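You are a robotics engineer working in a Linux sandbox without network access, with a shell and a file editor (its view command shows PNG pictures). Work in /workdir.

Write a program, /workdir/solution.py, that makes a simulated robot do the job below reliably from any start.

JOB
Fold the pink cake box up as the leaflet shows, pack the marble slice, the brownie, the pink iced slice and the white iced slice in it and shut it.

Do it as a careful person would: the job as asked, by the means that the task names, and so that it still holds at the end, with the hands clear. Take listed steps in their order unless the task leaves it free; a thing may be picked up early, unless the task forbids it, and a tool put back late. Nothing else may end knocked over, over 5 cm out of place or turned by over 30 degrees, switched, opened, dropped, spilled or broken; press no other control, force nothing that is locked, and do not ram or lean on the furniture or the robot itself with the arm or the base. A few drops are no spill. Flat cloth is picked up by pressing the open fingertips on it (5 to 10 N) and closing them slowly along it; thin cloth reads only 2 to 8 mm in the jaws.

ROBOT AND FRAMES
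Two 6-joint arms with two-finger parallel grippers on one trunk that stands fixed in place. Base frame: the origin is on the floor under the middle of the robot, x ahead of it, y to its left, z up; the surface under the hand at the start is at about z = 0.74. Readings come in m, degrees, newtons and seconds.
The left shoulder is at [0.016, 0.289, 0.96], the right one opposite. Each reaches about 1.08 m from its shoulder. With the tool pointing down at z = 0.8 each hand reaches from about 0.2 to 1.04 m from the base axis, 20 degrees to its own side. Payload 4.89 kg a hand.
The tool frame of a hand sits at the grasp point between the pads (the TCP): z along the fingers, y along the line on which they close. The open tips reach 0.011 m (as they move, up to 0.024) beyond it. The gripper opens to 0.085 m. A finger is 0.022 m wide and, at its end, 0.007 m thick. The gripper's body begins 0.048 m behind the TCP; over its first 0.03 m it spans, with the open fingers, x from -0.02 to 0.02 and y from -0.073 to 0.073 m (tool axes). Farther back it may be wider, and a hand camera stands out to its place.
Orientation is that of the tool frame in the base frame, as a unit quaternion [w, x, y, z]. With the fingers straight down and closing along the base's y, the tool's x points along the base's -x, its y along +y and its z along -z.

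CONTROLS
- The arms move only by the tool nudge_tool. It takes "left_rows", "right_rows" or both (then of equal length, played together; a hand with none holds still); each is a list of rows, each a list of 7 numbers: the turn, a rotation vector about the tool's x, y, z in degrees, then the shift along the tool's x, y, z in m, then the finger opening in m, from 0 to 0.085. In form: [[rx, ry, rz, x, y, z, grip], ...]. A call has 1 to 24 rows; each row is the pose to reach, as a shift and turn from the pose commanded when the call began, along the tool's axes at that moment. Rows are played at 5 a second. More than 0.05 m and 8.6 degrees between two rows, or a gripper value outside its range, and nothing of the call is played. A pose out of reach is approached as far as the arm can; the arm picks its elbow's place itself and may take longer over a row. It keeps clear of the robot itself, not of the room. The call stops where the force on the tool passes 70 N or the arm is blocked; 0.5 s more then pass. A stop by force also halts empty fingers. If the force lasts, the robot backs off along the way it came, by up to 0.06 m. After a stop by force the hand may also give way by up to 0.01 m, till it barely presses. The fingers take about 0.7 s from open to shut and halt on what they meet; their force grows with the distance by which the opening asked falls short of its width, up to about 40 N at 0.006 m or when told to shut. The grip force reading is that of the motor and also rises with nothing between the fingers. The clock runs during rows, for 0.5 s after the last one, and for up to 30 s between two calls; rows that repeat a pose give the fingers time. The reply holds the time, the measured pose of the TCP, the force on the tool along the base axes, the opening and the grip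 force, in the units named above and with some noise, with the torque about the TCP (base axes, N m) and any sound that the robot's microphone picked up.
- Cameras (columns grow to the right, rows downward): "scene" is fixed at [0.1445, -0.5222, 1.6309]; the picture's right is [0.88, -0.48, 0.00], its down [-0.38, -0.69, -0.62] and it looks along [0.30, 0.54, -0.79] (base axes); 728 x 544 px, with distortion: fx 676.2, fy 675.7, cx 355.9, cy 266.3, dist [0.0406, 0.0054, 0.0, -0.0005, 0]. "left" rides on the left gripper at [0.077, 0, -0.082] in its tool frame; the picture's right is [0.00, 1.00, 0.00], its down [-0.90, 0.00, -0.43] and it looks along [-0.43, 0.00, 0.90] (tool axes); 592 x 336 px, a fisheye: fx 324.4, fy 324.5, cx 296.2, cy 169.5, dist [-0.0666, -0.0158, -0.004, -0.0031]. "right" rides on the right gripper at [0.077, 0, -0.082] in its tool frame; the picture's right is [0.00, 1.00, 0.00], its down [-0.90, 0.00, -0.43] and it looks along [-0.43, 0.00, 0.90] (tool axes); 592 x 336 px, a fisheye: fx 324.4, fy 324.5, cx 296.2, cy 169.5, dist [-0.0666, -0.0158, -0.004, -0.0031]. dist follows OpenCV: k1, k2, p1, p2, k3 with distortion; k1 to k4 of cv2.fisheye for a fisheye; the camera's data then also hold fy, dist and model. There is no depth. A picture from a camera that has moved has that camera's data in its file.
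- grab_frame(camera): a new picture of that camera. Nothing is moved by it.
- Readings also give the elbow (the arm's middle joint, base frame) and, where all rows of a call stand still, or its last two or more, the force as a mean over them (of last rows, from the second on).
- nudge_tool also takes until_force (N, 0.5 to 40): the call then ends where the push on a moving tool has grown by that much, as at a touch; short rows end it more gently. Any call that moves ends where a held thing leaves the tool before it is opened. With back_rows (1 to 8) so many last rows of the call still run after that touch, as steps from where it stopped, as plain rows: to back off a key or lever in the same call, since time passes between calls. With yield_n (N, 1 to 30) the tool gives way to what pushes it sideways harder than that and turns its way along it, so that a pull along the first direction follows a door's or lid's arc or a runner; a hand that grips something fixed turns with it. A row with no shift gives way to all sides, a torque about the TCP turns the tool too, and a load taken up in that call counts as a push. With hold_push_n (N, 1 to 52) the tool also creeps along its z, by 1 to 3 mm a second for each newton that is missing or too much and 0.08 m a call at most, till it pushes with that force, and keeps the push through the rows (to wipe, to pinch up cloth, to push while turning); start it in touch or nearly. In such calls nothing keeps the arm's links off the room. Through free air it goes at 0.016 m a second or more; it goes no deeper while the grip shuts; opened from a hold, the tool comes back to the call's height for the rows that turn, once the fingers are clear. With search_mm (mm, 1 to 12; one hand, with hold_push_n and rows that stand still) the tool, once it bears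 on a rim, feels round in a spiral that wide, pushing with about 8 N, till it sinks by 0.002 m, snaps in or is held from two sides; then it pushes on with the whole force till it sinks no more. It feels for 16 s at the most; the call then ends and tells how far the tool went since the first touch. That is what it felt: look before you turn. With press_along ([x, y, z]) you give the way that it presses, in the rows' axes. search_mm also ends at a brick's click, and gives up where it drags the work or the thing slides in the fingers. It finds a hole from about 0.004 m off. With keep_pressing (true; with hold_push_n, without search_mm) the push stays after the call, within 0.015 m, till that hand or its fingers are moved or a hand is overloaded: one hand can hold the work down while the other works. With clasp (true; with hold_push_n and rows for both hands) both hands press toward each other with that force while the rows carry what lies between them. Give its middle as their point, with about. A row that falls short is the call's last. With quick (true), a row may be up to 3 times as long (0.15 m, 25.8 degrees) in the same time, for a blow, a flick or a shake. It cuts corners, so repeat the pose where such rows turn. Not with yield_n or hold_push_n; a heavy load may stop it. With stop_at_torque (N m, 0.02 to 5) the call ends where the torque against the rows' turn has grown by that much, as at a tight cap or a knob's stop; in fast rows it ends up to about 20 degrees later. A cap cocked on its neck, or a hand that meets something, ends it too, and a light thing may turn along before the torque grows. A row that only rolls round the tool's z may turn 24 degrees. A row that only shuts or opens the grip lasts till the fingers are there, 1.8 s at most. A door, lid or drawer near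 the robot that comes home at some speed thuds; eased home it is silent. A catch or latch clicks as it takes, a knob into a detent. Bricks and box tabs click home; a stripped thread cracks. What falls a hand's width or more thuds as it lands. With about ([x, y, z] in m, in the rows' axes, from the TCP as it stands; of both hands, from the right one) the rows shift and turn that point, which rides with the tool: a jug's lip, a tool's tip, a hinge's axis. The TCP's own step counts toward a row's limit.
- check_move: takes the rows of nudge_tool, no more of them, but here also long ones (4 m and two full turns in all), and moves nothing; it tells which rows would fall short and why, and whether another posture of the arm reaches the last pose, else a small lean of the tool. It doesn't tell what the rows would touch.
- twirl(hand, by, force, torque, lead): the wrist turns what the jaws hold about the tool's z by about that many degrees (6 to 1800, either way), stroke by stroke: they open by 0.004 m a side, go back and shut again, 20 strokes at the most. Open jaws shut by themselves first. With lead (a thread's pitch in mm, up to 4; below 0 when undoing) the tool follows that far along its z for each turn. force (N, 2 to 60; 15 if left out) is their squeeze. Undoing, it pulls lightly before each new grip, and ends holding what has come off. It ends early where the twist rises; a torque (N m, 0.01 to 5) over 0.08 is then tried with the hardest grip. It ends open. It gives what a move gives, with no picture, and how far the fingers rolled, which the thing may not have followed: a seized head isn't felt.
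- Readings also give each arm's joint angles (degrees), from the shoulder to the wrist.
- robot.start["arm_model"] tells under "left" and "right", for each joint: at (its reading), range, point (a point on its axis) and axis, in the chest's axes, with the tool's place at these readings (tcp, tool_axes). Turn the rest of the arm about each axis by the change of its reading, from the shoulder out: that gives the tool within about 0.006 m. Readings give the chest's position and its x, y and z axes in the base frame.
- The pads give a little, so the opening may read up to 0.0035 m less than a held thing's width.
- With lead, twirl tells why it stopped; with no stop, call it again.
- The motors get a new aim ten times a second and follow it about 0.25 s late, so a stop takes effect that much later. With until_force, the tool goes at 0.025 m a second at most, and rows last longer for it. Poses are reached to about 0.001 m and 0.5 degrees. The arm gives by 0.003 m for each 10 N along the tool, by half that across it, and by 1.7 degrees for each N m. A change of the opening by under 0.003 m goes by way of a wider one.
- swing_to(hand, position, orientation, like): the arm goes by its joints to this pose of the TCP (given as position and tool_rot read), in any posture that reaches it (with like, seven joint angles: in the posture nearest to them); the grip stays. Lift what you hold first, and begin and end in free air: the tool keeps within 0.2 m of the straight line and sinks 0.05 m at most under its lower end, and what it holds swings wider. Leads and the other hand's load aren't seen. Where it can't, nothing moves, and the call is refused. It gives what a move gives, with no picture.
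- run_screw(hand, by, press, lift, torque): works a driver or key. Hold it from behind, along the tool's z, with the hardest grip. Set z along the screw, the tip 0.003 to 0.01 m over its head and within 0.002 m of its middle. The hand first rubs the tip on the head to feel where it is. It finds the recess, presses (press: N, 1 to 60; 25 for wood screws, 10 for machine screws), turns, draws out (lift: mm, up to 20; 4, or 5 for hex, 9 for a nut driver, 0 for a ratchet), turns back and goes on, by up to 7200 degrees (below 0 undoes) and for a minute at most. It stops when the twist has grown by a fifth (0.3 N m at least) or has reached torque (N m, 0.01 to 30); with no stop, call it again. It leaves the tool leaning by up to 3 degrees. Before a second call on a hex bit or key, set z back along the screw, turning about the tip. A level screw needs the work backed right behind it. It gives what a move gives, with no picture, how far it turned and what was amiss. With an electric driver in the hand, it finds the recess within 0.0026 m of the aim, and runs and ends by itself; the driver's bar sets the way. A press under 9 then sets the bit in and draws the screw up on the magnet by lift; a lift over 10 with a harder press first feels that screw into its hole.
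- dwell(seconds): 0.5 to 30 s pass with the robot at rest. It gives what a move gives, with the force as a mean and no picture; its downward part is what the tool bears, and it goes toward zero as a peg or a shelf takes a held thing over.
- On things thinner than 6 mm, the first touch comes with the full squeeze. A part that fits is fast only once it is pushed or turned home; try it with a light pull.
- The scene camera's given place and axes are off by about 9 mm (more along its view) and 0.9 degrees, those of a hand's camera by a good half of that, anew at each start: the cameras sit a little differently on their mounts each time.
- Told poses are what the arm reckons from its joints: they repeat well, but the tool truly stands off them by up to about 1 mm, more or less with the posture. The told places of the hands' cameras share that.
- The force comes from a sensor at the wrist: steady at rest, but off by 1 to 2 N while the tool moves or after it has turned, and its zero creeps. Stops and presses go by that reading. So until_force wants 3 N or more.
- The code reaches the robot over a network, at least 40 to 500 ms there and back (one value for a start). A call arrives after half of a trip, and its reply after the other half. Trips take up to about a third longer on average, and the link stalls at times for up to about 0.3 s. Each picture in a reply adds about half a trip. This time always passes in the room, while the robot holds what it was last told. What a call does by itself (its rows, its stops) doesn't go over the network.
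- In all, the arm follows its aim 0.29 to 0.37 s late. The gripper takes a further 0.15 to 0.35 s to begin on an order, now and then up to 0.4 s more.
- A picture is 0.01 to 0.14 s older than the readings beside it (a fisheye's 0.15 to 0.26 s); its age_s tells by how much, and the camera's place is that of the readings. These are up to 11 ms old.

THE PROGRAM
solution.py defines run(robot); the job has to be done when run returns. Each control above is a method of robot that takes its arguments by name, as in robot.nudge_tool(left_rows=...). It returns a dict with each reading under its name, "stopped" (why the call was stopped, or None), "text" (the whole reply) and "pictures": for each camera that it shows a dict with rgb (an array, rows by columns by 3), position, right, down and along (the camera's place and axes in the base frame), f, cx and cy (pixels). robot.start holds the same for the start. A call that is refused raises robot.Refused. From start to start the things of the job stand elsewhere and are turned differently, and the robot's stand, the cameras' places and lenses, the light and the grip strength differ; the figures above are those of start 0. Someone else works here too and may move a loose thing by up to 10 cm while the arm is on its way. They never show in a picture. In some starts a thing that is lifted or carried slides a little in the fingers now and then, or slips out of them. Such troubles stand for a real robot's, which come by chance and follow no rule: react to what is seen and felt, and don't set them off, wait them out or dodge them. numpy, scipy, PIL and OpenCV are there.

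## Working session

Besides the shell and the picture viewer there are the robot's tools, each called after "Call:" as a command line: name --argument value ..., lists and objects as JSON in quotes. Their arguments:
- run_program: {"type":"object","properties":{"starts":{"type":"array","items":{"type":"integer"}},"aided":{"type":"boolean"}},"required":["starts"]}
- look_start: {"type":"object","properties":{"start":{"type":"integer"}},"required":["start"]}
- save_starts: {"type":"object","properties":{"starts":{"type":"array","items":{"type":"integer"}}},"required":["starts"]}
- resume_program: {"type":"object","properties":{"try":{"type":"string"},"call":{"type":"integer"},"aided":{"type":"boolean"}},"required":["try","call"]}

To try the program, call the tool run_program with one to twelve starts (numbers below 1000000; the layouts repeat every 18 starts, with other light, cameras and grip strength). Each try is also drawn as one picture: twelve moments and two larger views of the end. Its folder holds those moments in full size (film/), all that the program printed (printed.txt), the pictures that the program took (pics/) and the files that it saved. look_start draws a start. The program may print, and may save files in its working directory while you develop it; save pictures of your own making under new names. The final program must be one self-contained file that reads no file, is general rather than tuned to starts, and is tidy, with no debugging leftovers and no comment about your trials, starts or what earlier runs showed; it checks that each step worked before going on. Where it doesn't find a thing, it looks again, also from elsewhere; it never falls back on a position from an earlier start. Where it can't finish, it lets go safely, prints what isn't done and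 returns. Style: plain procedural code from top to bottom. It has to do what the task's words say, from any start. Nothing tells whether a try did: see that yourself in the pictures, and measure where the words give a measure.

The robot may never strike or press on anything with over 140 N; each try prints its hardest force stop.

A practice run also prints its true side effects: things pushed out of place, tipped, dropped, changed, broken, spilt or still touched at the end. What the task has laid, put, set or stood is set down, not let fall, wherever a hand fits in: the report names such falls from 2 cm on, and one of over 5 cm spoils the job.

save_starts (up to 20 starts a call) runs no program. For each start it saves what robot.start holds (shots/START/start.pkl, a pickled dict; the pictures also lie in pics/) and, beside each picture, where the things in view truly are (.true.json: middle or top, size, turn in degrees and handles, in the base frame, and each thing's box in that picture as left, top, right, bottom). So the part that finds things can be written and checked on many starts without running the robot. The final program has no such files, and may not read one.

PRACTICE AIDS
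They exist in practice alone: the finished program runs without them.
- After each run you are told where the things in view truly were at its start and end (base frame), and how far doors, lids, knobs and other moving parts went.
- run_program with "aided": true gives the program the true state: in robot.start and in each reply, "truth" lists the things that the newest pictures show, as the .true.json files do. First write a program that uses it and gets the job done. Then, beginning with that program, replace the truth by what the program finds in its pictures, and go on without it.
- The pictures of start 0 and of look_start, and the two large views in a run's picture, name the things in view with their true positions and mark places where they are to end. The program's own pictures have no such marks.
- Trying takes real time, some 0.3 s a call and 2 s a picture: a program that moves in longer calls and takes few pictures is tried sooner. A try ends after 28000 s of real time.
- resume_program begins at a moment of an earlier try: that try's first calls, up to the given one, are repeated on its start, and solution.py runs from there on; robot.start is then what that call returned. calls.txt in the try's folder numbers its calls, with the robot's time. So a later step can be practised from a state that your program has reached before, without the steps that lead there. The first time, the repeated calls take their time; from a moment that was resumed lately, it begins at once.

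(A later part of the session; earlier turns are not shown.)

```bash
cd /workdir/dev; cat vision.py vision2.py; cat dbg.py; cat mockrun.py; cat sm.sh lg.sh b.sh res.py sub.py
```

```text
def panel(parent, hinge, out, corners):
    """A panel of the flat blank: what it hangs on, a point and the axis of its crease, and points along its outline."""
    corners = np.array([(*corner, 0.0) for corner in corners + corners[:1]])
    outline, along = [], []
    for a, b in zip(corners, corners[1:]):
        count = int(np.linalg.norm(b - a) / 0.005) + 1
        outline += [a + (b - a) * k / count for k in range(count)]
        along += [k > 0 for k in range(count)]
    return dict(parent=parent, hinge=np.array([*hinge, 0.0]), axis=np.cross([*out, 0.0], UP), outline=np.array(outline),
                along=np.array(along))


def strip(parent, near, far, half_width, far_half_width=None):
    far_half_width = far_half_width or half_width
    return panel(parent, (near, 0), (np.sign(far - near), 0),
                 [(near, half_width), (far, far_half_width), (far, -far_half_width), (near, -half_width)])


def blank():
    top = -HALF_DEPTH - WALL
    inner = [(top - WALL_TOP, 0.0935), (-0.1732, 0.0912), (-0.1732, 0.071), (-0.1753, 0.068), (-0.1753, 0.037), (-0.1732, 0.034)]
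    panels = {"base": strip(None, -HALF_DEPTH, HALF_DEPTH, HALF_WIDTH),
              "front wall": strip("base", -HALF_DEPTH, top, HALF_WIDTH),
              "wall top": strip("front wall", top, top - WALL_TOP, LID_HALF_WIDTH),
              "inner wall": panel("wall top", (top - WALL_TOP, 0), (-1, 0), inner + [(u, -v) for u, v in inner[::-1]]),
              "back wall": strip("base", HALF_DEPTH, LID_HINGE, HALF_WIDTH),
              "lid": strip("back wall", LID_HINGE, FLAP_HINGE, LID_HALF_WIDTH),
              "flap": strip("lid", FLAP_HINGE, FLAP_HINGE + FLAP, 0.088, 0.0765)}
    side = [(-EAR_HINGE, HALF_WIDTH), (-EAR_HINGE, HALF_WIDTH + WALL), (EAR_HINGE, HALF_WIDTH + WALL), (EAR_HINGE, HALF_WIDTH)]
    wing = [(0.1225, LID_HALF_WIDTH), (0.124, 0.1015), (0.128, 0.108), (0.1345, 0.1152), (0.141, 0.1207), (0.1535, 0.1287),
            (0.1725, 0.1377), (0.2165, 0.1377), (0.2335, LID_HALF_WIDTH)]
    for hand, s in SIDE.items():
        panels[hand + " side"] = panel("base", (0, s * HALF_WIDTH), (0, s), [(u, s * v) for u, v in side])
        panels[hand + " wing"] = panel("lid", (0, s * LID_HALF_WIDTH), (0, s), [(u, s * v) for u, v in wing])
        for name, end in END.items():
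            tip = EAR_HINGE + EAR[name]
            ear = [(EAR_HINGE, 0.098), (tip, 0.098), (tip, 0.137), (tip - 0.0205, 0.1469), (EAR_HINGE, 0.1469)]
            panels[f"{hand} {name} ear"] = panel(hand + " side", (end * EAR_HINGE, 0), (end, 0), [(end * u, s * v) for u, v in ear])
    return panels


PANELS = blank()
SPLITS = np.cumsum([len(part["outline"]) for part in PANELS.values()])[:-1]
ALONG = np.concatenate([part["along"] for part in PANELS.values()])
CREASED = np.concatenate([np.any([np.abs(np.cross(part["outline"] - other["hinge"], other["axis"])[:, 2]) < 1e-6
                                  for other in PANELS.values() if other is part or other["parent"] == name], axis=0)
                          for name, part in PANELS.items()])


def panel_frames(box, bend):
    """For each panel, the turn and shift that take it from the flat blank to where it stands in the base frame."""
    frames = {None: (turn(UP, box[2]), np.array([box[0], box[1], TABLE + CARD / 2]))}
    for name, part in PANELS.items():
        (rot, shift), fold = frames[part["parent"]], turn(part["axis"], bend[name])
        frames[name] = rot @ fold, shift + rot @ (part["hinge"] - fold @ part["hinge"])
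    return frames


def outlines(box, bend):
    """The panels' outlines in the base frame, on both faces of the card."""
    frames, points = panel_frames(box, bend), []
    for name, part in PANELS.items():
        rot, shift = frames[name]
        points.append(part["outline"] @ rot.T + shift + np.multiply.outer([[-CARD / 2], [CARD / 2]], rot[:, 2]))
    return np.concatenate(points, axis=1)


def view_of(hand, picture):
    view = dict(picture, hand=hand, sway=np.zeros(6), axes=np.array([picture["right"], picture["down"], picture["along"]]))
    smooth = cv2.GaussianBlur(picture["rgb"].astype(np.float32), (0, 0), 0.8)
    view["pink"] = np.log(smooth + 4) @ PINKNESS
    view["light"] = smooth[..., 1] / np.percentile(smooth[..., 1], 85)
    view["vote"] = np.where(view["pink"] > PINK, 1.0 * (view["light"] > 0.15), -1.0 * (view["light"] > 0.45)).astype(np.float32)
    return view


def project(view, points):
    """Pixels of points (base frame) in a hand camera's fisheye picture."""
    mount = state["mount"][view["hand"]] + view["sway"]
    seen = (points - view["position"]) @ (cv2.Rodrigues(mount[3:])[0] @ view["axes"]).T + mount[:3]
    off = np.hypot(seen[..., 0], seen[..., 1]) + 1e-9
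    angle = np.arctan2(off, seen[..., 2])
    near = np.minimum(angle, 1.2)
    radius = near * np.polyval([*view["dist"][::-1], 1], near ** 2) + angle - near
    return seen[..., :2] * (radius / off)[..., None] * (view["f"], view["fy"]) + (view["cx"], view["cy"])


def sample(image, pixels):
    pixels = pixels.astype(np.float32)
    return cv2.remap(image, pixels[..., 0], pixels[..., 1], cv2.INTER_LINEAR)


def shadow(view, pixels):
    """The part of the picture that the outlines cover."""
    mask = np.zeros(view["pink"].shape, np.uint8)
    for face in pixels:
        for polygon in np.split(np.round(face * 8).astype(np.int32), SPLITS):
            cv2.fillPoly(mask, [polygon], 1, shift=3)
    return mask


def stray_pink(view):
    """How much pink adjoins the model outside its outline, as a share of the model's area."""
    mask = shadow(view, project(view, outlines(state["box"], state["bend"])))
    patches = cv2.connectedComponents(np.uint8(view["vote"] > 0) | mask)[1]
    outside = np.isin(patches, patches[mask > 0]) & (cv2.dilate(mask, np.ones((7, 7))) == 0)
    return outside.sum() / max(mask.sum(), 1)


def climb(score, start, steps, rounds=5):
    """Pattern search for the best score."""
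    best, value = np.array(start, float), score(start)
    for moves in (np.diag(steps) / 2 ** k for k in range(rounds)):
        for _ in range(8):
            before = value
            for step in (*moves, *-moves):
                tried = score(best + step)
                if tried > value:
                    best, value = best + step, tried
            if value == before:
                break
    return best, value


def find_edges(view, points, reach):
    """Looks across the box's expected outline for the step from pink to the table. Gives the points that have one, the
    face of each (cut edges are not pink, so there it is the nearer face), the outward normals and the pixels found."""
    pixels = project(view, points)
    mask = shadow(view, pixels)
    normal = (np.roll(pixels[0], -1, axis=0) - np.roll(pixels[0], 1, axis=0))[:, ::-1] * (1, -1)
    normal[SPLITS - 1], normal[-1] = normal[SPLITS - 2], normal[-2]
    normal /= np.linalg.norm(normal, axis=1, keepdims=True) + 1e-9
    covered = sample(mask, pixels.mean(axis=0)[:, None] + normal[:, None] * np.array([-5, -3, 3, 5])[:, None])
    normal[covered[:, 2] > 0] *= -1
    index = np.flatnonzero(ALONG & (covered[:, 0] == covered[:, 1]) & (covered[:, 2] == covered[:, 3]) & (covered[:, 1] != covered[:, 2]))
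    if not len(index):
        return index, index, normal[index], normal[index]
    face = np.where(CREASED, (pixels * normal).sum(axis=2).argmax(axis=0),
                    np.linalg.norm(points - view["position"], axis=2).argmin(axis=0))[index]
    normal, start = normal[index], pixels[face, index]
    offsets = np.arange(-reach - 3, reach + 3.1, 0.5)
    lines = start[:, None] + normal[:, None] * offsets[:, None]
    pink, light, rows = sample(view["pink"], lines), sample(view["light"], lines), np.arange(len(index))
    at = (pink[:, 4:-8] + pink[:, 2:-10] - pink[:, 8:-4] - pink[:, 10:-2]).argmax(axis=1) + 6
    window = pink[rows[:, None], at[:, None] + np.arange(-6, 7)]
    inner, outer = window[:, :2].mean(axis=1), window[:, -2:].mean(axis=1)
    share = np.clip((window - outer[:, None]) / (inner - outer + 1e-6)[:, None], 0, 1)
    found = start + normal * (offsets[at] + (share.sum(axis=1) - 6.5) / 2)[:, None]
    good = (inner - outer > 0.2) & (outer < PINK) & (light[rows, at + 6] > 0.4) & (light[rows, at - 6] > 0.15)
    return index[good], face[good], normal[good], found[good]


def fit_box(views, loose, learn=False):
    """Fits the box's place and the loose panels' angles to the pink outline. loose gives for each panel how far its
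    angle may be from what is expected. With learn the cameras' mounts are fitted too, and each view may sway a little
    by itself. Tells how many points of the outline agree."""
    cameras = [*state["mount"].values(), *[view["sway"] for view in views]] if learn else []
    start = np.concatenate([state["box"], [state["bend"][name] for name in loose], *cameras])
    play = np.repeat([0.003, 0.004] * len(HANDS) + [0.0005, 0.0012] * len(views), 3)
    doubt = np.array([0.05, 0.05, 20, *loose.values(), *play])[:len(start)]

    def posed(off):
        values = start + off * doubt
        state["box"] = values[:3]
        state["bend"].update(zip(loose, values[3:]))
        for camera, value in zip(cameras, values[3 + len(loose):].reshape(-1, 6)):
            camera[:] = value
        return outlines(state["box"], state["bend"])

    def misfit(off):
        points = posed(off)
        return np.concatenate([((project(view, points[face, index]) - found) * normal).sum(axis=1)
                               for view, (index, face, normal, found) in zip(views, edges)] + [off * 0.7])

    off = np.zeros(len(start))
    for reach in (14, 7, 4, 3):
        edges = [find_edges(view, posed(off), reach) for view in views]
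        off = least_squares(misfit, off, loss="cauchy", f_scale=reach / 5, diff_step=1e-4, max_nfev=12).x
    return int((np.abs(misfit(off)[:-len(off)]) < 1.2).sum())


def search_box(views, loose, turns):
    """Moves the model until it covers the most pink and the least table."""
    def score(values):
        points = outlines(values[:3], {**state["bend"], **dict(zip(loose, values[3:]))})[1:]
        off = (values[3:] - expected) / list(loose.values())
        return sum((view["vote"] * shadow(view, project(view, points))).sum() for view in views) - 8 * off @ off

    expected = np.array([state["bend"][name] for name in loose])
    starts = [np.concatenate([state["box"] + (0, 0, degrees), expected]) for degrees in turns]
    best = max((climb(score, start, [0.024, 0.024, 12, *loose.values()]) for start in starts), key=lambda found: found[1])[0]
    state["box"] = best[:3]
    state["bend"].update(zip(loose, best[3:]))


def from_above(view, corner, size, height, step):
    """The picture's log colours, laid out on a level plane: rows along y, columns along x. NaN where it shows nothing."""
    x, y = np.meshgrid(*(np.arange(low, low + length, step) for low, length in zip(corner, size)))
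    pixels = project(view, np.stack([x, y, np.full_like(x, height)], axis=-1))
    light = np.log(sample(view["rgb"].astype(np.float32), pixels) + 4)
    light[(pixels < 1).any(axis=-1) | (pixels > np.array(view["pink"].shape[::-1]) - 2).any(axis=-1)] = np.nan
    return light


def likeness_to(name, light, boxed):
    """How much each place looks like this slice (0 to 1), and how yellow it is. boxed: the ground is pink as well."""
    def above(value, low, high):
        return np.clip((value - low) / (high - low), 0, 1)

    light = cv2.GaussianBlur(light, (0, 0), 0.8)
    around = cv2.resize(median_filter(light[::6, ::6], (19, 19, 1)), light.shape[1::-1])
    red, green, blue = np.moveaxis(light - around, -1, 0)
    dark = np.percentile(light[..., 0], 65) - light[..., 0]
    pink, yellow = light @ PINKNESS, green - blue
    likeness = {"marble slice": above(red - blue, 0.12, 0.4),
                "brownie": above(dark, 0.3, 0.55) * above(-cv2.GaussianBlur(np.maximum(pink, yellow), (0, 0), 2), -0.42, -0.32),
                "pink iced slice": (above(pink + red / 2, 0.48, 0.6) if boxed else above(pink, 0.28, 0.44)) * above(red, -0.3, -0.1),
                "white iced slice": above(1.5 * blue - red / 2, 0.08, 0.24) * above(-pink, -0.3, -0.17)}[name].astype(np.float32)
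    return cv2.morphologyEx(likeness, cv2.MORPH_OPEN, cv2.getStructuringElement(cv2.MORPH_ELLIPSE, (15, 15))), yellow


def over_box(place, margin):
    return (np.abs(in_box(np.array([*place[:2], 0]))[:2]) < np.add((HALF_DEPTH, HALF_WIDTH), margin)).all()


def find_slice(view, name, near, reach):
    """Place and turn (x, y, degrees of its length) of a slice that lies within reach of near, or None."""
    step, corner, boxed = 0.001, np.asarray(near[:2]) - reach - 0.06, over_box(near, 0)
    floor = TABLE + CARD if boxed else TRAY_FLOOR
    light = from_above(view, corner, [2 * reach + 0.12] * 2, floor + SLICE_HEIGHT, step)
    unseen = np.isnan(light[..., 0])
    if unseen.all():
        return None
    light[unseen] = np.median(light[~unseen], axis=0)
    likeness, yellow = likeness_to(name, light, boxed)
    half = np.array([SLICE_LENGTH, SLICE_WIDTH]) / 2 / step
    grid = np.stack(np.meshgrid(np.linspace(-1, 1, 13), np.linspace(-1, 1, 13)), axis=-1)
    rim, normals = np.stack([grid[0], grid[-1], grid[:, 0], grid[:, -1]]), np.array([(0, -1), (0, 1), (-1, 0), (1, 0)])
    below_camera = (np.array(view["position"][:2]) - corner) / step
    slant = (0.003 if "iced" in name else SLICE_HEIGHT) / (view["position"][2] - floor)

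    def sides(pose, margins, image=likeness):
        """The image's mean along each side, so far outside it. A side that faces the camera shows its flank too."""
        rot, flank = turn(UP, pose[2])[:2, :2].T, (below_camera - pose[:2]) * slant
        points = np.concatenate([rim * (half + margin) for margin in margins], axis=1) @ rot
        return sample(image, pose[:2] + points + flank * (normals @ rot @ flank > 0)[:, None, None]).mean(axis=1)

    def score(pose):
        return sides(pose, (-12, -8, -4, -2, -1)).mean() - sides(pose, (1, 2, 4)).mean()

    def is_slice(pose):
        """Whether it has the slice's tone and four sharp edges."""
        top = pose[:2] + (grid * half * 0.7) @ turn(UP, pose[2])[:2, :2].T
        edges = np.linalg.norm(sides(pose, (-3, -2), light) - sides(pose, (2, 3), light), axis=1)
        return ((sample(yellow, top).mean() > 0.25) == (name == "marble slice") and edges.min() > 0.14
                and (sample(light @ PINKNESS, top).mean() > 0.46) == (name == "pink iced slice"))

    blobs = cv2.GaussianBlur(likeness, (0, 0), 11) - cv2.GaussianBlur(likeness, (0, 0), 24)
    blobs[np.hypot(*np.indices(blobs.shape) - (len(blobs) - 1) / 2) > reach / step] = -1
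    best, found = 0.0, None
    for _ in range(6 if reach > 0.05 else 2):
        column, row = cv2.minMaxLoc(blobs)[3]
        cv2.circle(blobs, (column, row), 40, -1, -1)
        pose, value = max((climb(score, (column, row, degrees), (4, 4, 16), 6) for degrees in (0, 60, 120)), key=lambda fit: fit[1])
        inside = sides(pose, (-14, -11, -8, -4)).mean()
        contrast = inside - np.minimum(sides(pose, (3, 5)), sides(pose, (14,))).max()
        if contrast > max(0.5, 0.65 * inside) and contrast + value > best and is_slice(pose):
            best, found = contrast + value, np.array([*corner + pose[:2] * step, pose[2]])
    return found


def find_leaflet(view, y):
    """How far ahead the table is clear along this line: the x of the leaflet's foot, or None."""
    step, first = 0.002, state["box"][0] + 0.25
    light = from_above(view, (first, y - 0.12), (0.3, 0.24), TABLE, step)
    pink = cv2.dilate(np.nan_to_num(light @ PINKNESS), np.ones((5, 7))) > PINK
    lines = cv2.morphologyEx(np.nan_to_num(light[..., 1]), cv2.MORPH_BLACKHAT, np.ones((1, 9))) > 0.13
    share = cv2.dilate((lines & ~pink).astype(np.float32), np.ones((1, 5))).mean(axis=0)
    return first + step * (np.argmax(share > 0.25) + 2) if share.max() > 0.25 else None


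import sys, pickle
MOCK = False
TR, CALLS, LOG = {}, [0], []
def ab(n):
    n = n.replace('pink cake box ', '').replace('lid wing', 'wing').replace('lid flap', 'flap')
    return ''.join(w[0] for w in n.split()) if ' ' in n else n
def log(*a):
    if not MOCK:
        with open('log.txt', 'a') as f: f.write(' '.join(str(x) for x in a).replace(', ', ',') + '\n')
def where():
    f, names = sys._getframe(2), []
    while f:
        if f.f_code.co_name not in ('go', 'move', 'g', 'wait', 'run', 'real_run', 'press', 'picture', '<listcomp>', 'look_from', 'fold', 'attempt', 'fold_box', 'pack_box', 'wrapped') and f.f_globals is globals(): names.append(f.f_code.co_name)
        f = f.f_back
    return '/'.join(names[::-1][-2:])
LAST = {}
def truth_line(r, all_=False):
    s = ''
    for t in sorted(r.get('truth') or [], key=lambda t: t['name']):
        TR[t['name']] = t; n = t['name']
        if 'now' in t: v = '%.0f' % (t['now'] + 0.01)
        elif 'centre' in t and 'leaflet' not in n and 'crock' not in n:
            v = '%s/%.0f/t%.0f' % (np.round(in_box(np.array(t['centre'])) * 1000).astype(int).tolist(), (t['yaw'] + 180 - state['box'][2]) % 180 - 90, t['tilt'])
        else: continue
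        key = v if 'now' in t else (tuple(t['centre']), t['yaw'], t['tilt'])
        if LAST.get(n, '0') != key: s += ' %s=%s' % ('box' if n == 'pink cake box' else ab(n), v)
        LAST[n] = key
    return s
class Wrap:
    def __init__(s, robot): s.robot = robot
    def __getattr__(s, k):
        f = getattr(s.robot, k)
        if k not in ('nudge_tool', 'dwell', 'grab_frame'): return f
        def g(**a):
            CALLS[0] += 1; w = where()
            if MOCK: s.robot.tag = w
            r = f(**a)
            if MOCK: return r
            t = '%d %s' % (CALLS[0], w)
            if k == 'grab_frame': t += ' pic ' + a['camera']
            else:
                t += ' t%.0f%s' % (r['clock'], ' STOP(%s)' % r['stopped'][11:90].replace('(right hand)','').replace('(left hand)','')[:50] if r['stopped'] else '')
                for h in HANDS:
                    F = box_axes().T @ np.array(r[h + '_ft_force'])
                    if h + '_rows' in a:
                        q = r[h + '_tool_rot']; R = Rotation.from_quat([*q[1:], q[0]]).as_matrix(); gw = r[h + '_gripper_width']
                        t += ' %s%s g%.1f' % (h[0].upper(), np.round(in_box(np.array(r[h + '_position']) + R[:, 2] * tip_reach(min(gw, 0.085))) * 1000, 1).tolist(), gw * 1000)
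                        if r[h + '_grip_force'] > 3 and gw > 0.002: t += '/%.0fN' % r[h + '_grip_force']
                    if np.abs(F).max() > 2.5: t += ' F%s%s' % (h[0], np.round(F).astype(int).tolist())
                if r['right_grip_force'] > 3 and r['right_gripper_width'] > 0.03:
                    q = r['right_tool_rot']; R = Rotation.from_quat([*q[1:], q[0]]).as_matrix()
                    for T in r.get('truth') or []:
                        d = R.T @ (np.array(T.get('centre', [9, 9, 9])) - r['right_position'])
                        if T['name'] in SLICES and np.linalg.norm(d) < 0.04: t += ' HELD%s' % np.round(d * 1000).astype(int).tolist()
                t += ''.join(' <%s>' % l[:70] for l in r['text'].split('\n') if l and not l.startswith(('clock', 'left', 'right', 'chest', 'truth', 'stops so far', 'stopped')) and 'as was asked' not in l)
            log(t + ' |' + truth_line(r))
            return r
        return g
def traced(name, after):
    f = globals()[name]
    def wrapped(*a, **k):
        r = f(*a, **k); after(r, *a, **k); return r
    globals()[name] = wrapped
def after_match(r, views, unsure=(), turns=None):
    unsure = unsure or ()
    T = {ab(n): t['now'] for n, t in TR.items() if 'now' in t}
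    e = np.round(in_box(np.array(TR['pink cake box']['centre']))[:2] * 1000, 1).tolist() if 'pink cake box' in TR else ''
    log('   MATCH', len(views), r, FITS[-2:], np.round(state['box'], 4).tolist(), 'true at', e, ' '.join('%s=%.0f(%s)' % (ab(n), a, '%.0f' % T[ab(n)] if ab(n) in T else '?') for n, a in state['bend'].items() if abs(a) > 1 or n in unsure) if len(views) > 1 else '')
def after_slice(r, view, name, near, reach):
    T = TR.get(name)
    log('   SLICE', name, reach, None if r is None else np.round(r, 3).tolist(), 'err', np.round(np.r_[(r[:2] - T['centre'][:2]) * 1000, (r[2] - T['yaw']) % 180 - 90], 1).tolist() if T and r is not None else '')
def after_inspect(r, *a):
    if not MOCK:
        pickle.dump({k: v for k, v in state.items() if k not in ('robot', 'reply')}, open('state_%03d.pkl' % CALLS[0], 'wb')); log('   SAVED', CALLS[0])
FITS = []
traced('fit_box', lambda r, *a: FITS.append(r)); traced('match_box', after_match); traced('find_slice', after_slice); traced('inspect', after_inspect)
real_run = run
def run(robot):
    real_run(Wrap(robot))
import sys, mock, numpy as np
for s in map(int,sys.argv[1:]) if len(sys.argv)>1 else range(18):
    G={}; exec(open('/workdir/solution.py').read(),G); r=mock.Mock(s); G['MOCK']=True; st=G['state']; T=r.things
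    b=T['pink cake box']; first=[1]
    import pickle,os
    f=f'/workdir/runs/037_start{s}/survey.pkl'
    if os.path.exists(f): T.update(pickle.load(open(f,'rb'))[2])
    foot={2:0.852,7:0.872,9:0.87}.get(s,b['centre'][0]+0.39)
    T.setdefault('box leaflet',{'centre':[foot+0.0965,b['centre'][1]+0.03,0.87],'yaw':-90})
    def match(views,unsure=(),turns=(0,)):
        if first: st['box']=np.array([*b['centre'][:2],b['yaw']+90]); first.clear()
        st['bend'].update(unsure or {}); return True
    def fs(view,name,near,reach):
        if reach<0.035: return np.array([*near[:2],0])
        t=T.get(name) or {'centre':[b['centre'][0]+0.05,b['centre'][1]-0.33],'yaw':20}
        return np.array([*t['centre'][:2],t['yaw']+90])
    G.update(picture=lambda h:None,match_box=match,fit_box=lambda *a:9999,find_slice=fs,find_leaflet=lambda v,y:T['box leaflet']['centre'][0]-0.0965,holds_slice=lambda:True)
    rf=G['roll_front']; G['roll_front']=lambda:(rf(),st.update(heard='click click'),True)[-1]
    G['run'](r); print(s,'t=%.0f calls=%d'%(r.t,r.calls),st['box'].round(3),r.report({'arms':int(os.environ.get('A',15)),'self':20,'table':15,'stand':20,'joint':5,'elbow':int(os.environ.get('E',30)),'sing':15,'leaflet':15,'reach':-1,'box':5}).replace('[fold_front/latch_front: arms 12 (link-10.005/knob)] [latch_front/press_down: arms 12 (link-10.005/knob)]','').replace('[shut_box/shut_lid: arms 11 (link-1-0.005/link10.005)]',''),flush=True)
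#!/bin/bash
# short summary of runs: stops, sounds, and the angles after each inspection
for d in "$@"; do echo "== $d $(cat ../runs/$d/printed.txt 2>/dev/null | tail -2 | cut -c1-200)"; python3 - "$d" <<'P'
import sys,re
last={};out=[];step=''
for l in open(f'/workdir/runs/{sys.argv[1]}/log.txt'):
    w=l.split()
    if w[0].isdigit():
        n=w[0]
        if 'STOP' in l and 'as much' not in l: out.append(f"\n  {n} {w[1]} "+re.search(r'STOP\(.*?\)',l)[0]+' '.join(re.findall(r'<.*?>',l))+'\n ')
        elif '<' in l: out.append(f"[{n} {w[1].split('/')[-1]} "+' '.join(re.findall(r'<(.*?)>',l))+']')
    elif w[0]=='MATCH' and w[1]=='2':
        A=dict((k,(int(a),t)) for k,a,t in re.findall(r'(\w+)=(-?\d+)\((.*?)\)',l))
        ch=[f"{k}={a}"+(f"({t})" if t!='?' and abs(int(t)-a)>3 else '') for k,(a,t) in A.items() if abs(last.get(k,0)-a)>4]
        last.update({k:a for k,(a,t) in A.items()})
        out.append(f"{n}:"+','.join(ch)+('' if w[2]=='True' else '!UNSEEN'))
    elif w[0]=='MATCH' and w[2]!='True': out.append(f'{n}:unseen1')
    elif w[0]=='SLICE' and 'None' in l: out.append(f'{n}:no-{w[1]}')
print(' ',' '.join(out))
P
done
#!/bin/bash
# lg.sh RUN from to [width]
awk -v a=$2 -v b=$3 '$1+0>0{n=$1+0} n>=a&&n<=b' /workdir/runs/$1/log.txt | grep -v -E ' pic (left|right) \|$|SAVED' | sed -E 's/ (fw|wt|iw|ls|rs|lfe|rfe|lbe|rbe)=-?[0-9]+(\([^)]*\))?//g' | cut -c1-${4:-170}
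./mk.sh motion.py vision.py vision2.py look.py fold.py pack.py main.py "$@"
"""res.py 'plan' run:call ... builds a solution.py that carries on from saved states (development only)."""
import sys,pickle,base64,os
S={}
for a in sys.argv[2:]:
    run,n=a.split(':'); n=int(n); t=float([l for l in open(f'/workdir/runs/{run}/calls.txt') if l.split()[0]==str(n)][0].split()[1])
    st=pickle.load(open(f'/workdir/runs/{run}/state_{n:03d}.pkl','rb')); st['heard']=''; S[t]=(n,st)
plan='\n'.join('        '+l for l in sys.argv[1].split('\n'))
open('/workdir/dev/_res.py','w').write(f'''
import base64
def run(robot):
    S = pickle.loads(base64.b64decode({base64.b64encode(pickle.dumps(S))!r}))
    n, st = S[min(S, key=lambda t: abs(t - robot.start['clock']))]; CALLS[0] = n
    state.clear(); state.update(st); state['robot'] = Wrap(robot); wait(0.5)
    try:
{plan}
    except Trouble as trouble:
        print('Not done:', trouble)
''')
os.system('cd /workdir/dev; ./b.sh dbg.py _res.py')
def sub(f,*pairs):
    s=open(f).read()
    for a,b in zip(pairs[::2],pairs[1::2]):
        assert s.count(a)==1,(f,a,s.count(a)); s=s.replace(a,b)
    open(f,'w').write(s)
def cut(f,a,b,new):
    s=open(f).read(); i=s.index(a); j=s.index(b,i) if b else len(s); open(f,'w').write(s[:i]+new+s[j:])
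```

```bash
cd /workdir/dev; cat mock.py; ls ../ | head -30; ls ../runs 2>/dev/null | tail -20
```

```text
"""Offline stand-in for the robot: follows the rows by inverse kinematics and records clearances."""
import numpy as np, pickle, json
from scipy.spatial.transform import Rotation as Rot
CH=np.array([0,0,0.96])
def fk(m,q):
    R=np.eye(3);t=np.zeros(3);pts=[];axs=[]
    for i in range(7):
        p=np.array(m['point'][i]);a=np.array(m['axis'][i])
        pts.append(R@p+t+CH);axs.append(R@a)
        if i==2: continue
        Q=Rot.from_rotvec(a/np.linalg.norm(a)*np.radians(q[i]-m['at'][i])).as_matrix()
        t=R@(p-Q@p)+t;R=R@Q
    T=Rot.from_matrix(np.array(m['tool_axes']).T).as_matrix()
    return R@np.array(m['tcp'])+t+CH,R@T,np.array(pts),np.array(axs)
IDX=[0,1,3,4,5,6]
def ik(m,q,p,R):
    q=np.array(q,float);rg=np.array(m['range'])
    for it in range(30):
        P,Q,pts,axs=fk(m,q)
        e=np.r_[p-P,Rot.from_matrix(R@Q.T).as_rotvec()]
        if np.abs(e).max()<2e-4: break
        J=np.array([np.r_[np.cross(axs[i],P-pts[i]),axs[i]] for i in IDX]).T
        d=np.degrees(J.T@np.linalg.solve(J@J.T+1e-5*np.eye(6),e))
        q[IDX]+=d*min(1,15/np.abs(d).max());q=np.clip(q,rg[:,0],rg[:,1])
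    return q,np.linalg.norm(e[:3]),np.degrees(np.linalg.norm(e[3:]))
def capsules(m,q,g):
    P,R,pts,axs=fk(m,q);T=lambda x,y,z:P+R@[x,y,z];C={}
    tip=0.024-0.013*(g/0.085)**2.5
    for s in (1,-1):
        for x in (0.005,-0.005):
            C['finger%d%g'%(s,x)]=(T(x,s*(g/2+0.006),tip-0.008),T(x,s*(g/2+0.006),tip-0.04),0.0075)
            C['link%d%g'%(s,x)]=(T(1.5*x,s*(0.018+g/2),tip-0.052),T(1.5*x,s*(0.053+g/8),tip-0.094),0.012)
    C['body']=(T(0,0,-0.11),T(0,0,-0.27),0.041)
    C['palm']=(T(0,-0.015,-0.075),T(0,0.015,-0.075),0.026)
    C['cam']=(T(0.08,0,-0.10),T(0.045,0,-0.115),0.024)
    C['knob']=(T(-0.043,0,-0.095),T(-0.043,0,-0.118),0.018)
    w2=P-R[:,2]*0.242; d=(pts[5]-w2)/np.linalg.norm(pts[5]-w2)
    C['w2']=(w2,pts[5]+d*0.025,0.043)
    l=(pts[5]-pts[4])/np.linalg.norm(pts[5]-pts[4])
    C['w1']=(pts[5],pts[4]-l*0.02,0.043)
    C['fore']=(pts[3],pts[4],0.047)
    C['elbow']=(pts[3],pts[3]+l*0.15,0.062)
    C['upper']=(pts[1],pts[3]+l*0.131,0.057)
    C['shoulder']=(pts[0],pts[1]+l*0.02,0.062)
    C['base']=(pts[0]+[0,0,-0.16],pts[0]+[0,0,0.02],0.072)
    return C
def spheres(C):
    c=[];r=[];n=[]
    for k,(a,b,rad) in C.items():
        N=int(np.linalg.norm(b-a)/(rad*0.6))+2
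        for t in np.linspace(0,1,N): c.append(a+(b-a)*t);r.append(rad);n.append(k)
    return np.array(c),np.array(r),n
class Mock:
    class Refused(Exception): pass
    def __init__(s,start):
        d=pickle.load(open(f'/workdir/shots/{start}/start.pkl','rb'))
        th={}
        for c in ['scene','left','right']:
            for t in json.load(open(f'/workdir/shots/{start}/pics/000_{c}.true.json'))['things']: th[t['name']]=t
        d['truth']=list(th.values()); s.things=th
        s.start=d;s.m=d['arm_model'];s.q={h:np.array(s.m[h]['at']) for h in s.m};s.g={h:0.085 for h in s.m}
        s.cmd={h:fk(s.m[h],s.q[h])[:2] for h in s.m};s.t=0;s.tag='';s.log={};s.calls=0;s.obst=None
        for h in s.m: d.update(s.reply(None))
    def reply(s,stopped):
        r={'stopped':stopped,'text':'click','clock':s.t,'pictures':{},'truth':list(s.things.values())}
        for h in s.m:
            p,R=s.cmd[h];x,y,z,w=Rot.from_matrix(R).as_quat()
            r.update({h+"_position":list(p),h+'_tool_rot':[w,x,y,z],h+'_gripper_width':max(s.g[h],0.002),h+'_ft_force':[0,0,0],h+'_mean force':[0,0,0],h+'_grip_force':20,h+'_joint angles':list(s.q[h])})
        if stopped is None and s.calls==0: r.pop('pictures')
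        return r
    def rec(s,k,v,info):
        L=s.log.setdefault(s.tag,{})
        if k not in L or v<L[k][0]: L[k]=(v,info)
    def check(s):
        A=spheres(capsules(s.m['left'],s.q['left'],s.g['left']));B=spheres(capsules(s.m['right'],s.q['right'],s.g['right']))
        D=np.linalg.norm(A[0][:,None]-B[0][None],axis=2)-A[1][:,None]-B[1][None]
        i,j=np.unravel_index(D.argmin(),D.shape);s.rec('arms',D[i,j]*1000,A[2][i]+'/'+B[2][j])
        for h,X in (('left',A),('right',B)):
            far=np.array([n in('base','shoulder','upper') for n in X[2]]);near=np.array([n not in('base','shoulder','upper','elbow','fore') for n in X[2]])
            D=np.linalg.norm(X[0][far][:,None]-X[0][near][None],axis=2)-X[1][far][:,None]-X[1][near][None]
            s.rec('self',D.min()*1000,h)
            nf=np.array([not n.startswith(('finger','base')) for n in X[2]])
            z=(X[0][:,2]-X[1]-0.74)[nf];s.rec('table',z.min()*1000,h+np.array(X[2])[nf][z.argmin()])
            D=np.linalg.norm(np.maximum(X[0][near][:,[0,2]]-[0.16,0.80],0),axis=1)-X[1][near];s.rec('stand',D.min()*1000,h)
            rg=np.array(s.m[h]['range'])[IDX];q=s.q[h][IDX];mg=np.minimum(q-rg[:,0],rg[:,1]-q);s.rec('joint',mg.min(),h+str(IDX[mg.argmin()]+1))
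            s.rec('elbow',abs(q[2]),h)
            s.rec('sing',min(abs(q[4]),180-abs(q[4])),h)
            if 'box leaflet' in s.things:
                t=s.things['box leaflet'];a=np.radians(t['yaw']+90);d=X[0]-[t['centre'][0],t['centre'][1],0.74]
                u=d[:,0]*np.cos(a)+d[:,1]*np.sin(a);v=-d[:,0]*np.sin(a)+d[:,1]*np.cos(a)
                e=np.array([0.193,0.265]);k=np.clip(((u+0.0965)*e[0]+d[:,2]*e[1])/(e@e),0,1)
                D=np.sqrt((u+0.0965-k*e[0])**2+(d[:,2]-k*e[1])**2+np.maximum(np.abs(v)-0.21,0)**2)-X[1];s.rec('leaflet',D.min()*1000,h+X[2][D.argmin()])
            if s.obst is not None:
                O=s.obst()
                if len(O):
                    D=(np.linalg.norm(X[0][nf][:,None]-O[None],axis=2)-X[1][nf][:,None]).min(1);s.rec('box',D.min()*1000,h+np.array(X[2])[nf][D.argmin()])
    def nudge_tool(s,left_rows=None,right_rows=None,until_force=None,quick=False,**k):
        s.calls+=1;rows={h:r for h,r in (('left',left_rows),('right',right_rows)) if r};n=len(list(rows.values())[0]);assert n<=24
        c0=dict(s.cmd);stop=None
        if until_force: n=max(1,int(n*0.65));stop='the force on the tool changed by as much as was asked'
        for i in range(n):
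            for h,r in rows.items():
                p=c0[h][0]+c0[h][1]@r[i][3:6];R=c0[h][1]@Rot.from_rotvec(np.radians(r[i][:3])).as_matrix()
                rv=np.degrees(Rot.from_matrix(s.cmd[h][1].T@R).as_rotvec());lim=3 if quick else 1
                assert np.linalg.norm(p-s.cmd[h][0])<=0.05*lim and np.linalg.norm(rv)<=(24 if np.hypot(*rv[:2])<1e-3 and np.linalg.norm(p-s.cmd[h][0])<1e-6 else 8.6*lim),(s.tag,i,h,p-s.cmd[h][0],rv)
                assert 0<=r[i][6]<=0.085
                s.cmd[h]=(p,R);s.g[h]=r[i][6];s.q[h],e,a=ik(s.m[h],s.q[h],p,R);s.rec('reach',-max(e*1000,a),h)
                if max(e*1000,a)>3 and not hasattr(s,'bad'): s.bad=1; print('FIRST',s.tag,s.calls,i,h,p.round(3),R[:,2].round(2),R[:,0].round(2),s.q[h].round())
            s.check()
        s.t+=n*0.2+0.95;r=s.reply(stop)
        if k.get('hold_push_n') and 'press_along' in k:
            for h in rows: r[h+'_ft_force']=list(-s.cmd[h][1]@k['press_along']*k['hold_push_n']); r[h+'_position']=list(s.cmd[h][0]+s.cmd[h][1]@(np.array([.00015,.00015,.0003])*-np.array(k['press_along'])*k['hold_push_n']))
        return r
    def dwell(s,seconds): s.calls+=1;s.t+=seconds+0.9;return s.reply(None)
    def grab_frame(s,camera): s.t+=0.4;return {'pictures':{camera:None},'truth':list(s.things.values())}
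    def report(s,lim={'arms':25,'self':25,'table':15,'stand':20,'joint':5,'sing':15,'leaflet':20,'reach':-1,'box':5}):
        out=[]
        for tag,L in s.log.items():
            bad=['%s %.0f (%s)'%(k,v,i) for k,(v,i) in L.items() if v<lim[k]]
            if bad: out.append('[%s: %s]'%(tag,', '.join(bad)))
        return ' '.join(out)
dev
pics
runs
shots
solution.py
start0
w
048_start26
048_start27
050_start23
051_start23
052_start23
053_start20
054_start18
054_start19
054_start21
054_start22
054_start24
054_start28
055_start22
056_start29
056_start30
056_start31
056_start32
056_start33
056_start34
056_start35
```

```bash
cd /workdir/dev; ./sm.sh 056_start30; ./lg.sh 056_start30 232 282 220
```

```text
== 056_start30 
  31: 40: 49: 67:ls=84 85:rs=84 101:lfe=81,lbe=99(90) 117:rfe=79,rbe=93(88) 
  141 fold_front/roll_front STOP(row 2 : the held thing left the tool; the commande)
  
  143 fold_front/roll_front STOP(row 3 : the held thing left the tool; the commande)
  [150 press_down heard: click,click] 156:fw=89,wt=90,iw=90,ls=90,lfe=90,rs=90,rfe=90 165: 181:bw=39(-2) 193:lw=93 205:rw=96 219:flap=69 240:no-brownie 
  250 pack/pick_slice STOP(row 4 : the held thing left the tool; the commande)
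  
  275 pack/pick_slice STOP(row 4 : the held thing left the tool; the commande)
  314: 335:bw=86,lid=93,flap=87
232 place_slice/set_down t422 STOP(row 15 : the force on the tool changed by as much ) R[4.3,65.1,8.8] g59.9/7N HELD[1,0,15] | ms=[5,65,13]/-0/t0
233 place_slice/set_down t423 R[4.3,65.1,10.3] g65.5 |
234 pack/place_slice t425 R[3.5,64.4,90.5] g65.5 |
235 pack/lies_in_box t426 R[2.5,93.8,120.2] g85.1 |
236 pack/lies_in_box t427 |
   SLICE marble slice 0.03 [0.425,0.207,-3.5] err [0.9,2.1,-2.5]
238 pack/hover_over t430 R[62.6,-312.2,75.4] g85.1 | brownie=[32,-375,15]/-12/t0
239 pack/hover_over t432 |
   SLICE brownie 0.04 None err 
241 hover_over/sightings t434 R[11.5,-372.5,219.7] g85.1 |
242 hover_over/sightings t435 |
   SLICE brownie 0.14 [0.448,-0.234,168.0] err [1.4,0.8,1.0]
244 pack/hover_over t437 R[34.0,-374.4,99.6] g85.1 |
245 pack/hover_over t438 |
   SLICE brownie 0.04 [0.447,-0.234,-15.5] err [0.3,1.3,-2.5]
247 pack/pick_slice t440 R[33.8,-373.4,40.3] g80.3 |
248 pack/pick_slice t442 R[34.2,-373.3,11.5] g80.3 |
249 pack/pick_slice t444 R[34.0,-373.3,12.1] g60.7/10N HELD[3,-1,16] | brownie=[34,-376,15]/-13/t0
250 pack/pick_slice t446 STOP(row 4 : the held thing left the tool; the commande) R[33.6,-373.4,57.6] g57.7 | brownie=[32,-374,15]/-13/t0
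251 pack/pick_slice t447 R[33.6,-373.4,57.6] g57.7 |
252 pack/hover_over t449 R[32.4,-374.0,74.6] g85.1 |
253 pack/hover_over t450 |
   SLICE brownie 0.04 [0.447,-0.232,-17.0] err [0.2,2.2,-3.0]
255 pack/pick_slice t452 R[31.7,-371.9,39.6] g80.3 |
256 pack/pick_slice t454 R[32.7,-372.2,10.8] g80.3 |
257 pack/pick_slice t455 R[32.5,-372.2,12.0] g61.1/9N HELD[2,-1,16] | brownie=[33,-374,15]/-13/t0
258 pack/pick_slice t456 R[32.4,-372.3,58.6] g61.1/10N HELD[2,0,15] | brownie=[32,-374,62]/-13/t0
259 pack/place_slice t458 R[2.4,-135.0,83.0] g61.1/10N HELD[1,0,14] | brownie=[3,-136,87]/3/t0
260 pack/place_slice t460 R[2.4,21.9,83.4] g61.1/10N HELD[1,-1,15] | brownie=[3,21,87]/3/t0
   MATCH 1 True [247,248] [0.4192,0.1405,-0.4319] true at [0.8,-1.5] 
262 pack/place_slice t462 R[2.9,21.6,49.6] g61.1/9N HELD[1,0,15] | brownie=[3,21,53]/3/t0
263 place_slice/set_down t465 STOP(row 15 : the force on the tool changed by as much ) R[3.2,21.9,9.4] g61.1/9N HELD[1,-1,15] | brownie=[4,21,13]/3/t0
264 place_slice/set_down t468 R[3.2,21.9,10.6] g65.5 |
265 pack/place_slice t469 R[2.4,21.7,90.4] g65.5 |
266 pack/lies_in_box t471 R[2.8,51.0,119.8] g85.1 |
267 pack/lies_in_box t472 |
   SLICE brownie 0.03 [0.423,0.165,0.0] err [-0.2,3.9,-2.0]
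269 pack/hover_over t475 R[-36.6,-310.4,75.1] g85.1 |
270 pack/hover_over t476 |
   SLICE pink iced slice 0.04 [0.38,-0.17,0.0] err [0.5,1.5,2.0]
272 pack/pick_slice t478 R[-36.5,-311.5,40.6] g80.3 |
273 pack/pick_slice t480 R[-36.3,-311.3,11.1] g80.3 |
274 pack/pick_slice t481 R[-36.1,-311.6,12.4] g60.3/8N HELD[1,-1,14] | pis=[-35,-313,17]/-0/t0
275 pack/pick_slice t483 STOP(row 4 : the held thing left the tool; the commande) R[-36.6,-311.7,57.9] g57.7 | pis=[-41,-312,15]/5/t0
276 pack/pick_slice t484 R[-36.6,-311.7,57.9] g57.7 |
277 pack/hover_over t486 R[-36.1,-311.3,75.1] g85.1 |
278 pack/hover_over t487 |
   SLICE pink iced slice 0.04 [0.374,-0.169,4.0] err [0.1,1.9,0.0]
280 pack/pick_slice t489 R[-41.2,-310.1,40.4] g80.3 |
281 pack/pick_slice t491 R[-41.5,-310.2,11.0] g80.3 |
282 pack/pick_slice t493 R[-41.4,-310.3,12.2] g59.9/7N HELD[2,-1,15] | pis=[-40,-312,16]/5/t0
```

```bash
cd /workdir/dev; ./lg.sh 056_start33 140 205 200
```

```text
140 fold_front/latch_front t282 Fl[-7,-3,23] R[-62.0,-0.4,10.0] g6.4/34N Fr[3,2,4] |
141 latch_front/press_down t285 L[-60.2,78.4,54.6] g0.0 Fl[-9,-3,45] Fr[4,3,3] | box=[0,0,1]/-1/t0
142 fold_front/latch_front t287 Fl[-8,-2,45] R[-61.9,-0.6,9.8] g25.2 <heard: click,click> |
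143 fold_front/latch_front t291 L[-2.0,171.4,107.6] g0.0 | box=[1,1,1]/-1/t0
144 lock_front/inspect t294 L[50.1,100.4,250.2] g85.1 R[49.8,-100.3,248.2] g84.8 |
145 lock_front/inspect t295 |
   MATCH 2 True [606,606] [0.4816,0.1943,-0.9329] true at [1.4,0.7]
148 carry_box/pinch t300 R[-63.7,-29.9,94.4] g44.8 |
   MATCH 1 True [296,296] [0.4809,0.1945,-1.0058] true at [2.1,0.5] 
150 carry_box/pinch t304 R[-63.5,-30.1,22.6] g6.4/34N | box=[-2,1,1]/-0/t0
151 bring_to_place/carry_box t306 R[-61.8,-29.5,22.3] g6.4/34N Fr[3,0,3] | box=[0,1,1]/0/t0
152 carry_box/release t309 R[-62.0,-29.6,94.8] g45.1 | box=[-1,1,1]/0/t0
153 bring_to_place/inspect t311 L[50.4,99.9,250.1] g85.1 R[49.8,-100.0,249.5] g85.1 |
154 bring_to_place/inspect t313 |
   MATCH 2 True [609,609] [0.418,0.1933,0.0899] true at [1.0,0.7]
157 take/pinch t317 R[-62.3,-29.6,95.0] g45.1 |
   MATCH 1 True [292,292] [0.4177,0.1935,0.0725] true at [1.3,0.5] 
159 take/pinch t320 R[-62.3,-29.8,21.6] g6.4/34N | box=[0,1,1]/-0/t0
160 raise_back t322 R[-71.5,-29.8,20.9] g6.4/34N | box=[-6,1,27]/-0/t23 bw=-2
161 raise_back t326 L[182.4,59.2,86.0] g65.2 Fl[8,6,5] Fr[-5,-4,2] | box=[-8,-2,26]/-0/t23 lw=1 lid=-1
162 raise_back t328 R[-62.5,-29.9,22.0] g6.4/34N | box=[0,1,2]/-0/t1 lw=3 lid=11 flap=-0
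163 raise_back t331 L[177.9,52.8,82.8] g2.0 | box=[-1,1,2]/-0/t1 lw=1 lid=3
164 raise_back t334 L[64.1,51.8,141.4] g2.0 Fl[3,1,2] | box=[-1,0,2]/-0/t0 lid=1
165 raise_back t340 |
166 raise_back t342 L[163.0,51.3,99.5] g2.0 | box=[0,0,1]/-0/t0 lid=0
167 raise_back/release t346 L[191.0,112.2,127.3] g44.8 | box=[-1,0,1]/-0/t0
168 raise_back/release t348 R[-62.1,-29.7,94.6] g45.1 |
169 inspect t352 L[49.9,98.8,249.4] g84.8 R[50.2,-100.1,249.4] g85.1 |
170 inspect t353 |
   MATCH 2 True [564,564] [0.4159,0.1929,0.1423] true at [1.1,0.1] bw=39(-2)
173 take/pinch t358 R[204.9,-107.0,116.5] g45.1 Fr[2,0,4] | bw=40
   MATCH 1 True [282,282] [0.4156,0.1931,0.0833] true at [1.4,-0.1] 
175 take/pinch t362 R[170.2,-49.7,88.3] g2.0 Fr[3,0,2] | lid=-1
176 fold_wing/push_over t365 L[187.4,133.6,57.4] g0.0 Fr[2,0,3] |
177 fold_wing/push_over t371 L[157.8,67.6,94.0] g0.0 Fl[-3,0,3] Fr[3,-1,3] | lw=161
178 fold_wing/push_over t377 Fl[-2,1,3] Fr[3,0,3] |
179 fold_wing/push_over t380 L[133.8,141.7,122.7] g0.0 Fr[2,0,3] | lw=95
180 fold_wing/release t383 R[204.5,-107.1,116.3] g44.8 Fr[2,1,3] |
181 inspect t386 L[49.9,98.8,249.6] g85.1 R[50.9,-99.9,250.2] g84.8 |
182 inspect t387 |
   MATCH 2 True [592,591] [0.4156,0.1923,0.1796] true at [1.4,0.6] bw=39(40) lw=95(95)
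185 take/pinch t392 L[239.2,0.2,142.4] g45.1 |
   MATCH 1 True [285,285] [0.4159,0.1921,0.2572] true at [1.1,0.9] 
187 take/pinch t396 L[182.8,-0.1,97.3] g2.0 | box=[1,0,1]/-0/t0
188 fold_wing/push_over t399 R[188.3,-134.6,56.2] g0.0 |
189 fold_wing/push_over t405 R[159.0,-69.2,93.1] g0.0 | box=[1,1,1]/-0/t0 rw=163
190 fold_wing/push_over t411 |
191 fold_wing/push_over t414 R[134.7,-143.4,122.9] g0.0 | rw=96
192 fold_wing/release t416 L[239.4,-0.1,142.4] g44.8 |
193 inspect t419 L[50.7,100.2,249.8] g84.8 R[50.6,-100.2,250.2] g85.1 |
194 inspect t421 |
   MATCH 2 True [619,619] [0.4158,0.1922,0.1719] true at [1.2,0.8] bw=39(40) lw=95(95) rw=97(96)
197 take/pinch t426 R[92.0,-81.9,133.6] g45.1 Fr[4,1,4] |
   MATCH 1 True [313,313] [0.4156,0.1925,0.1886] true at [1.4,0.5] 
199 take/pinch t430 R[136.9,-91.1,77.5] g2.0 Fr[3,1,4] | box=[1,0,1]/-0/t0 rw=97
200 fold_flap t432 R[137.5,-94.9,77.3] g2.0 Fr[3,1,4] | box=[0,0,1]/-0/t0 bw=39 lid=-0 rw=78
201 fold_flap/push_over t437 L[254.8,-19.3,111.7] g0.0 Fl[-4,-1,3] Fr[3,1,4] | box=[1,0,1]/-0/t0 bw=40
202 fold_flap/push_over t442 L[173.4,-18.9,129.6] g0.0 Fl[-2,-1,5] Fr[2,2,4] | box=[-1,-1,2]/1/t0 bw=38 lid=1 flap=124
203 fold_flap/push_over t445 Fl[-2,-2,5] Fr[2,2,4] | box=[-1,-1,2]/-0/t0
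204 fold_flap/push_over t448 L[207.5,-4.3,180.4] g0.0 Fl[-4,-1,2] Fr[3,1,3] | box=[0,0,2]/-0/t0 bw=39 lid=0 flap=70
205 fold_flap t450 Fl[-3,0,2] R[137.5,-90.9,77.9] g2.0 Fr[3,0,3] | box=[1,0,2]/-0/t0 bw=38 lid=1 rw=97
```

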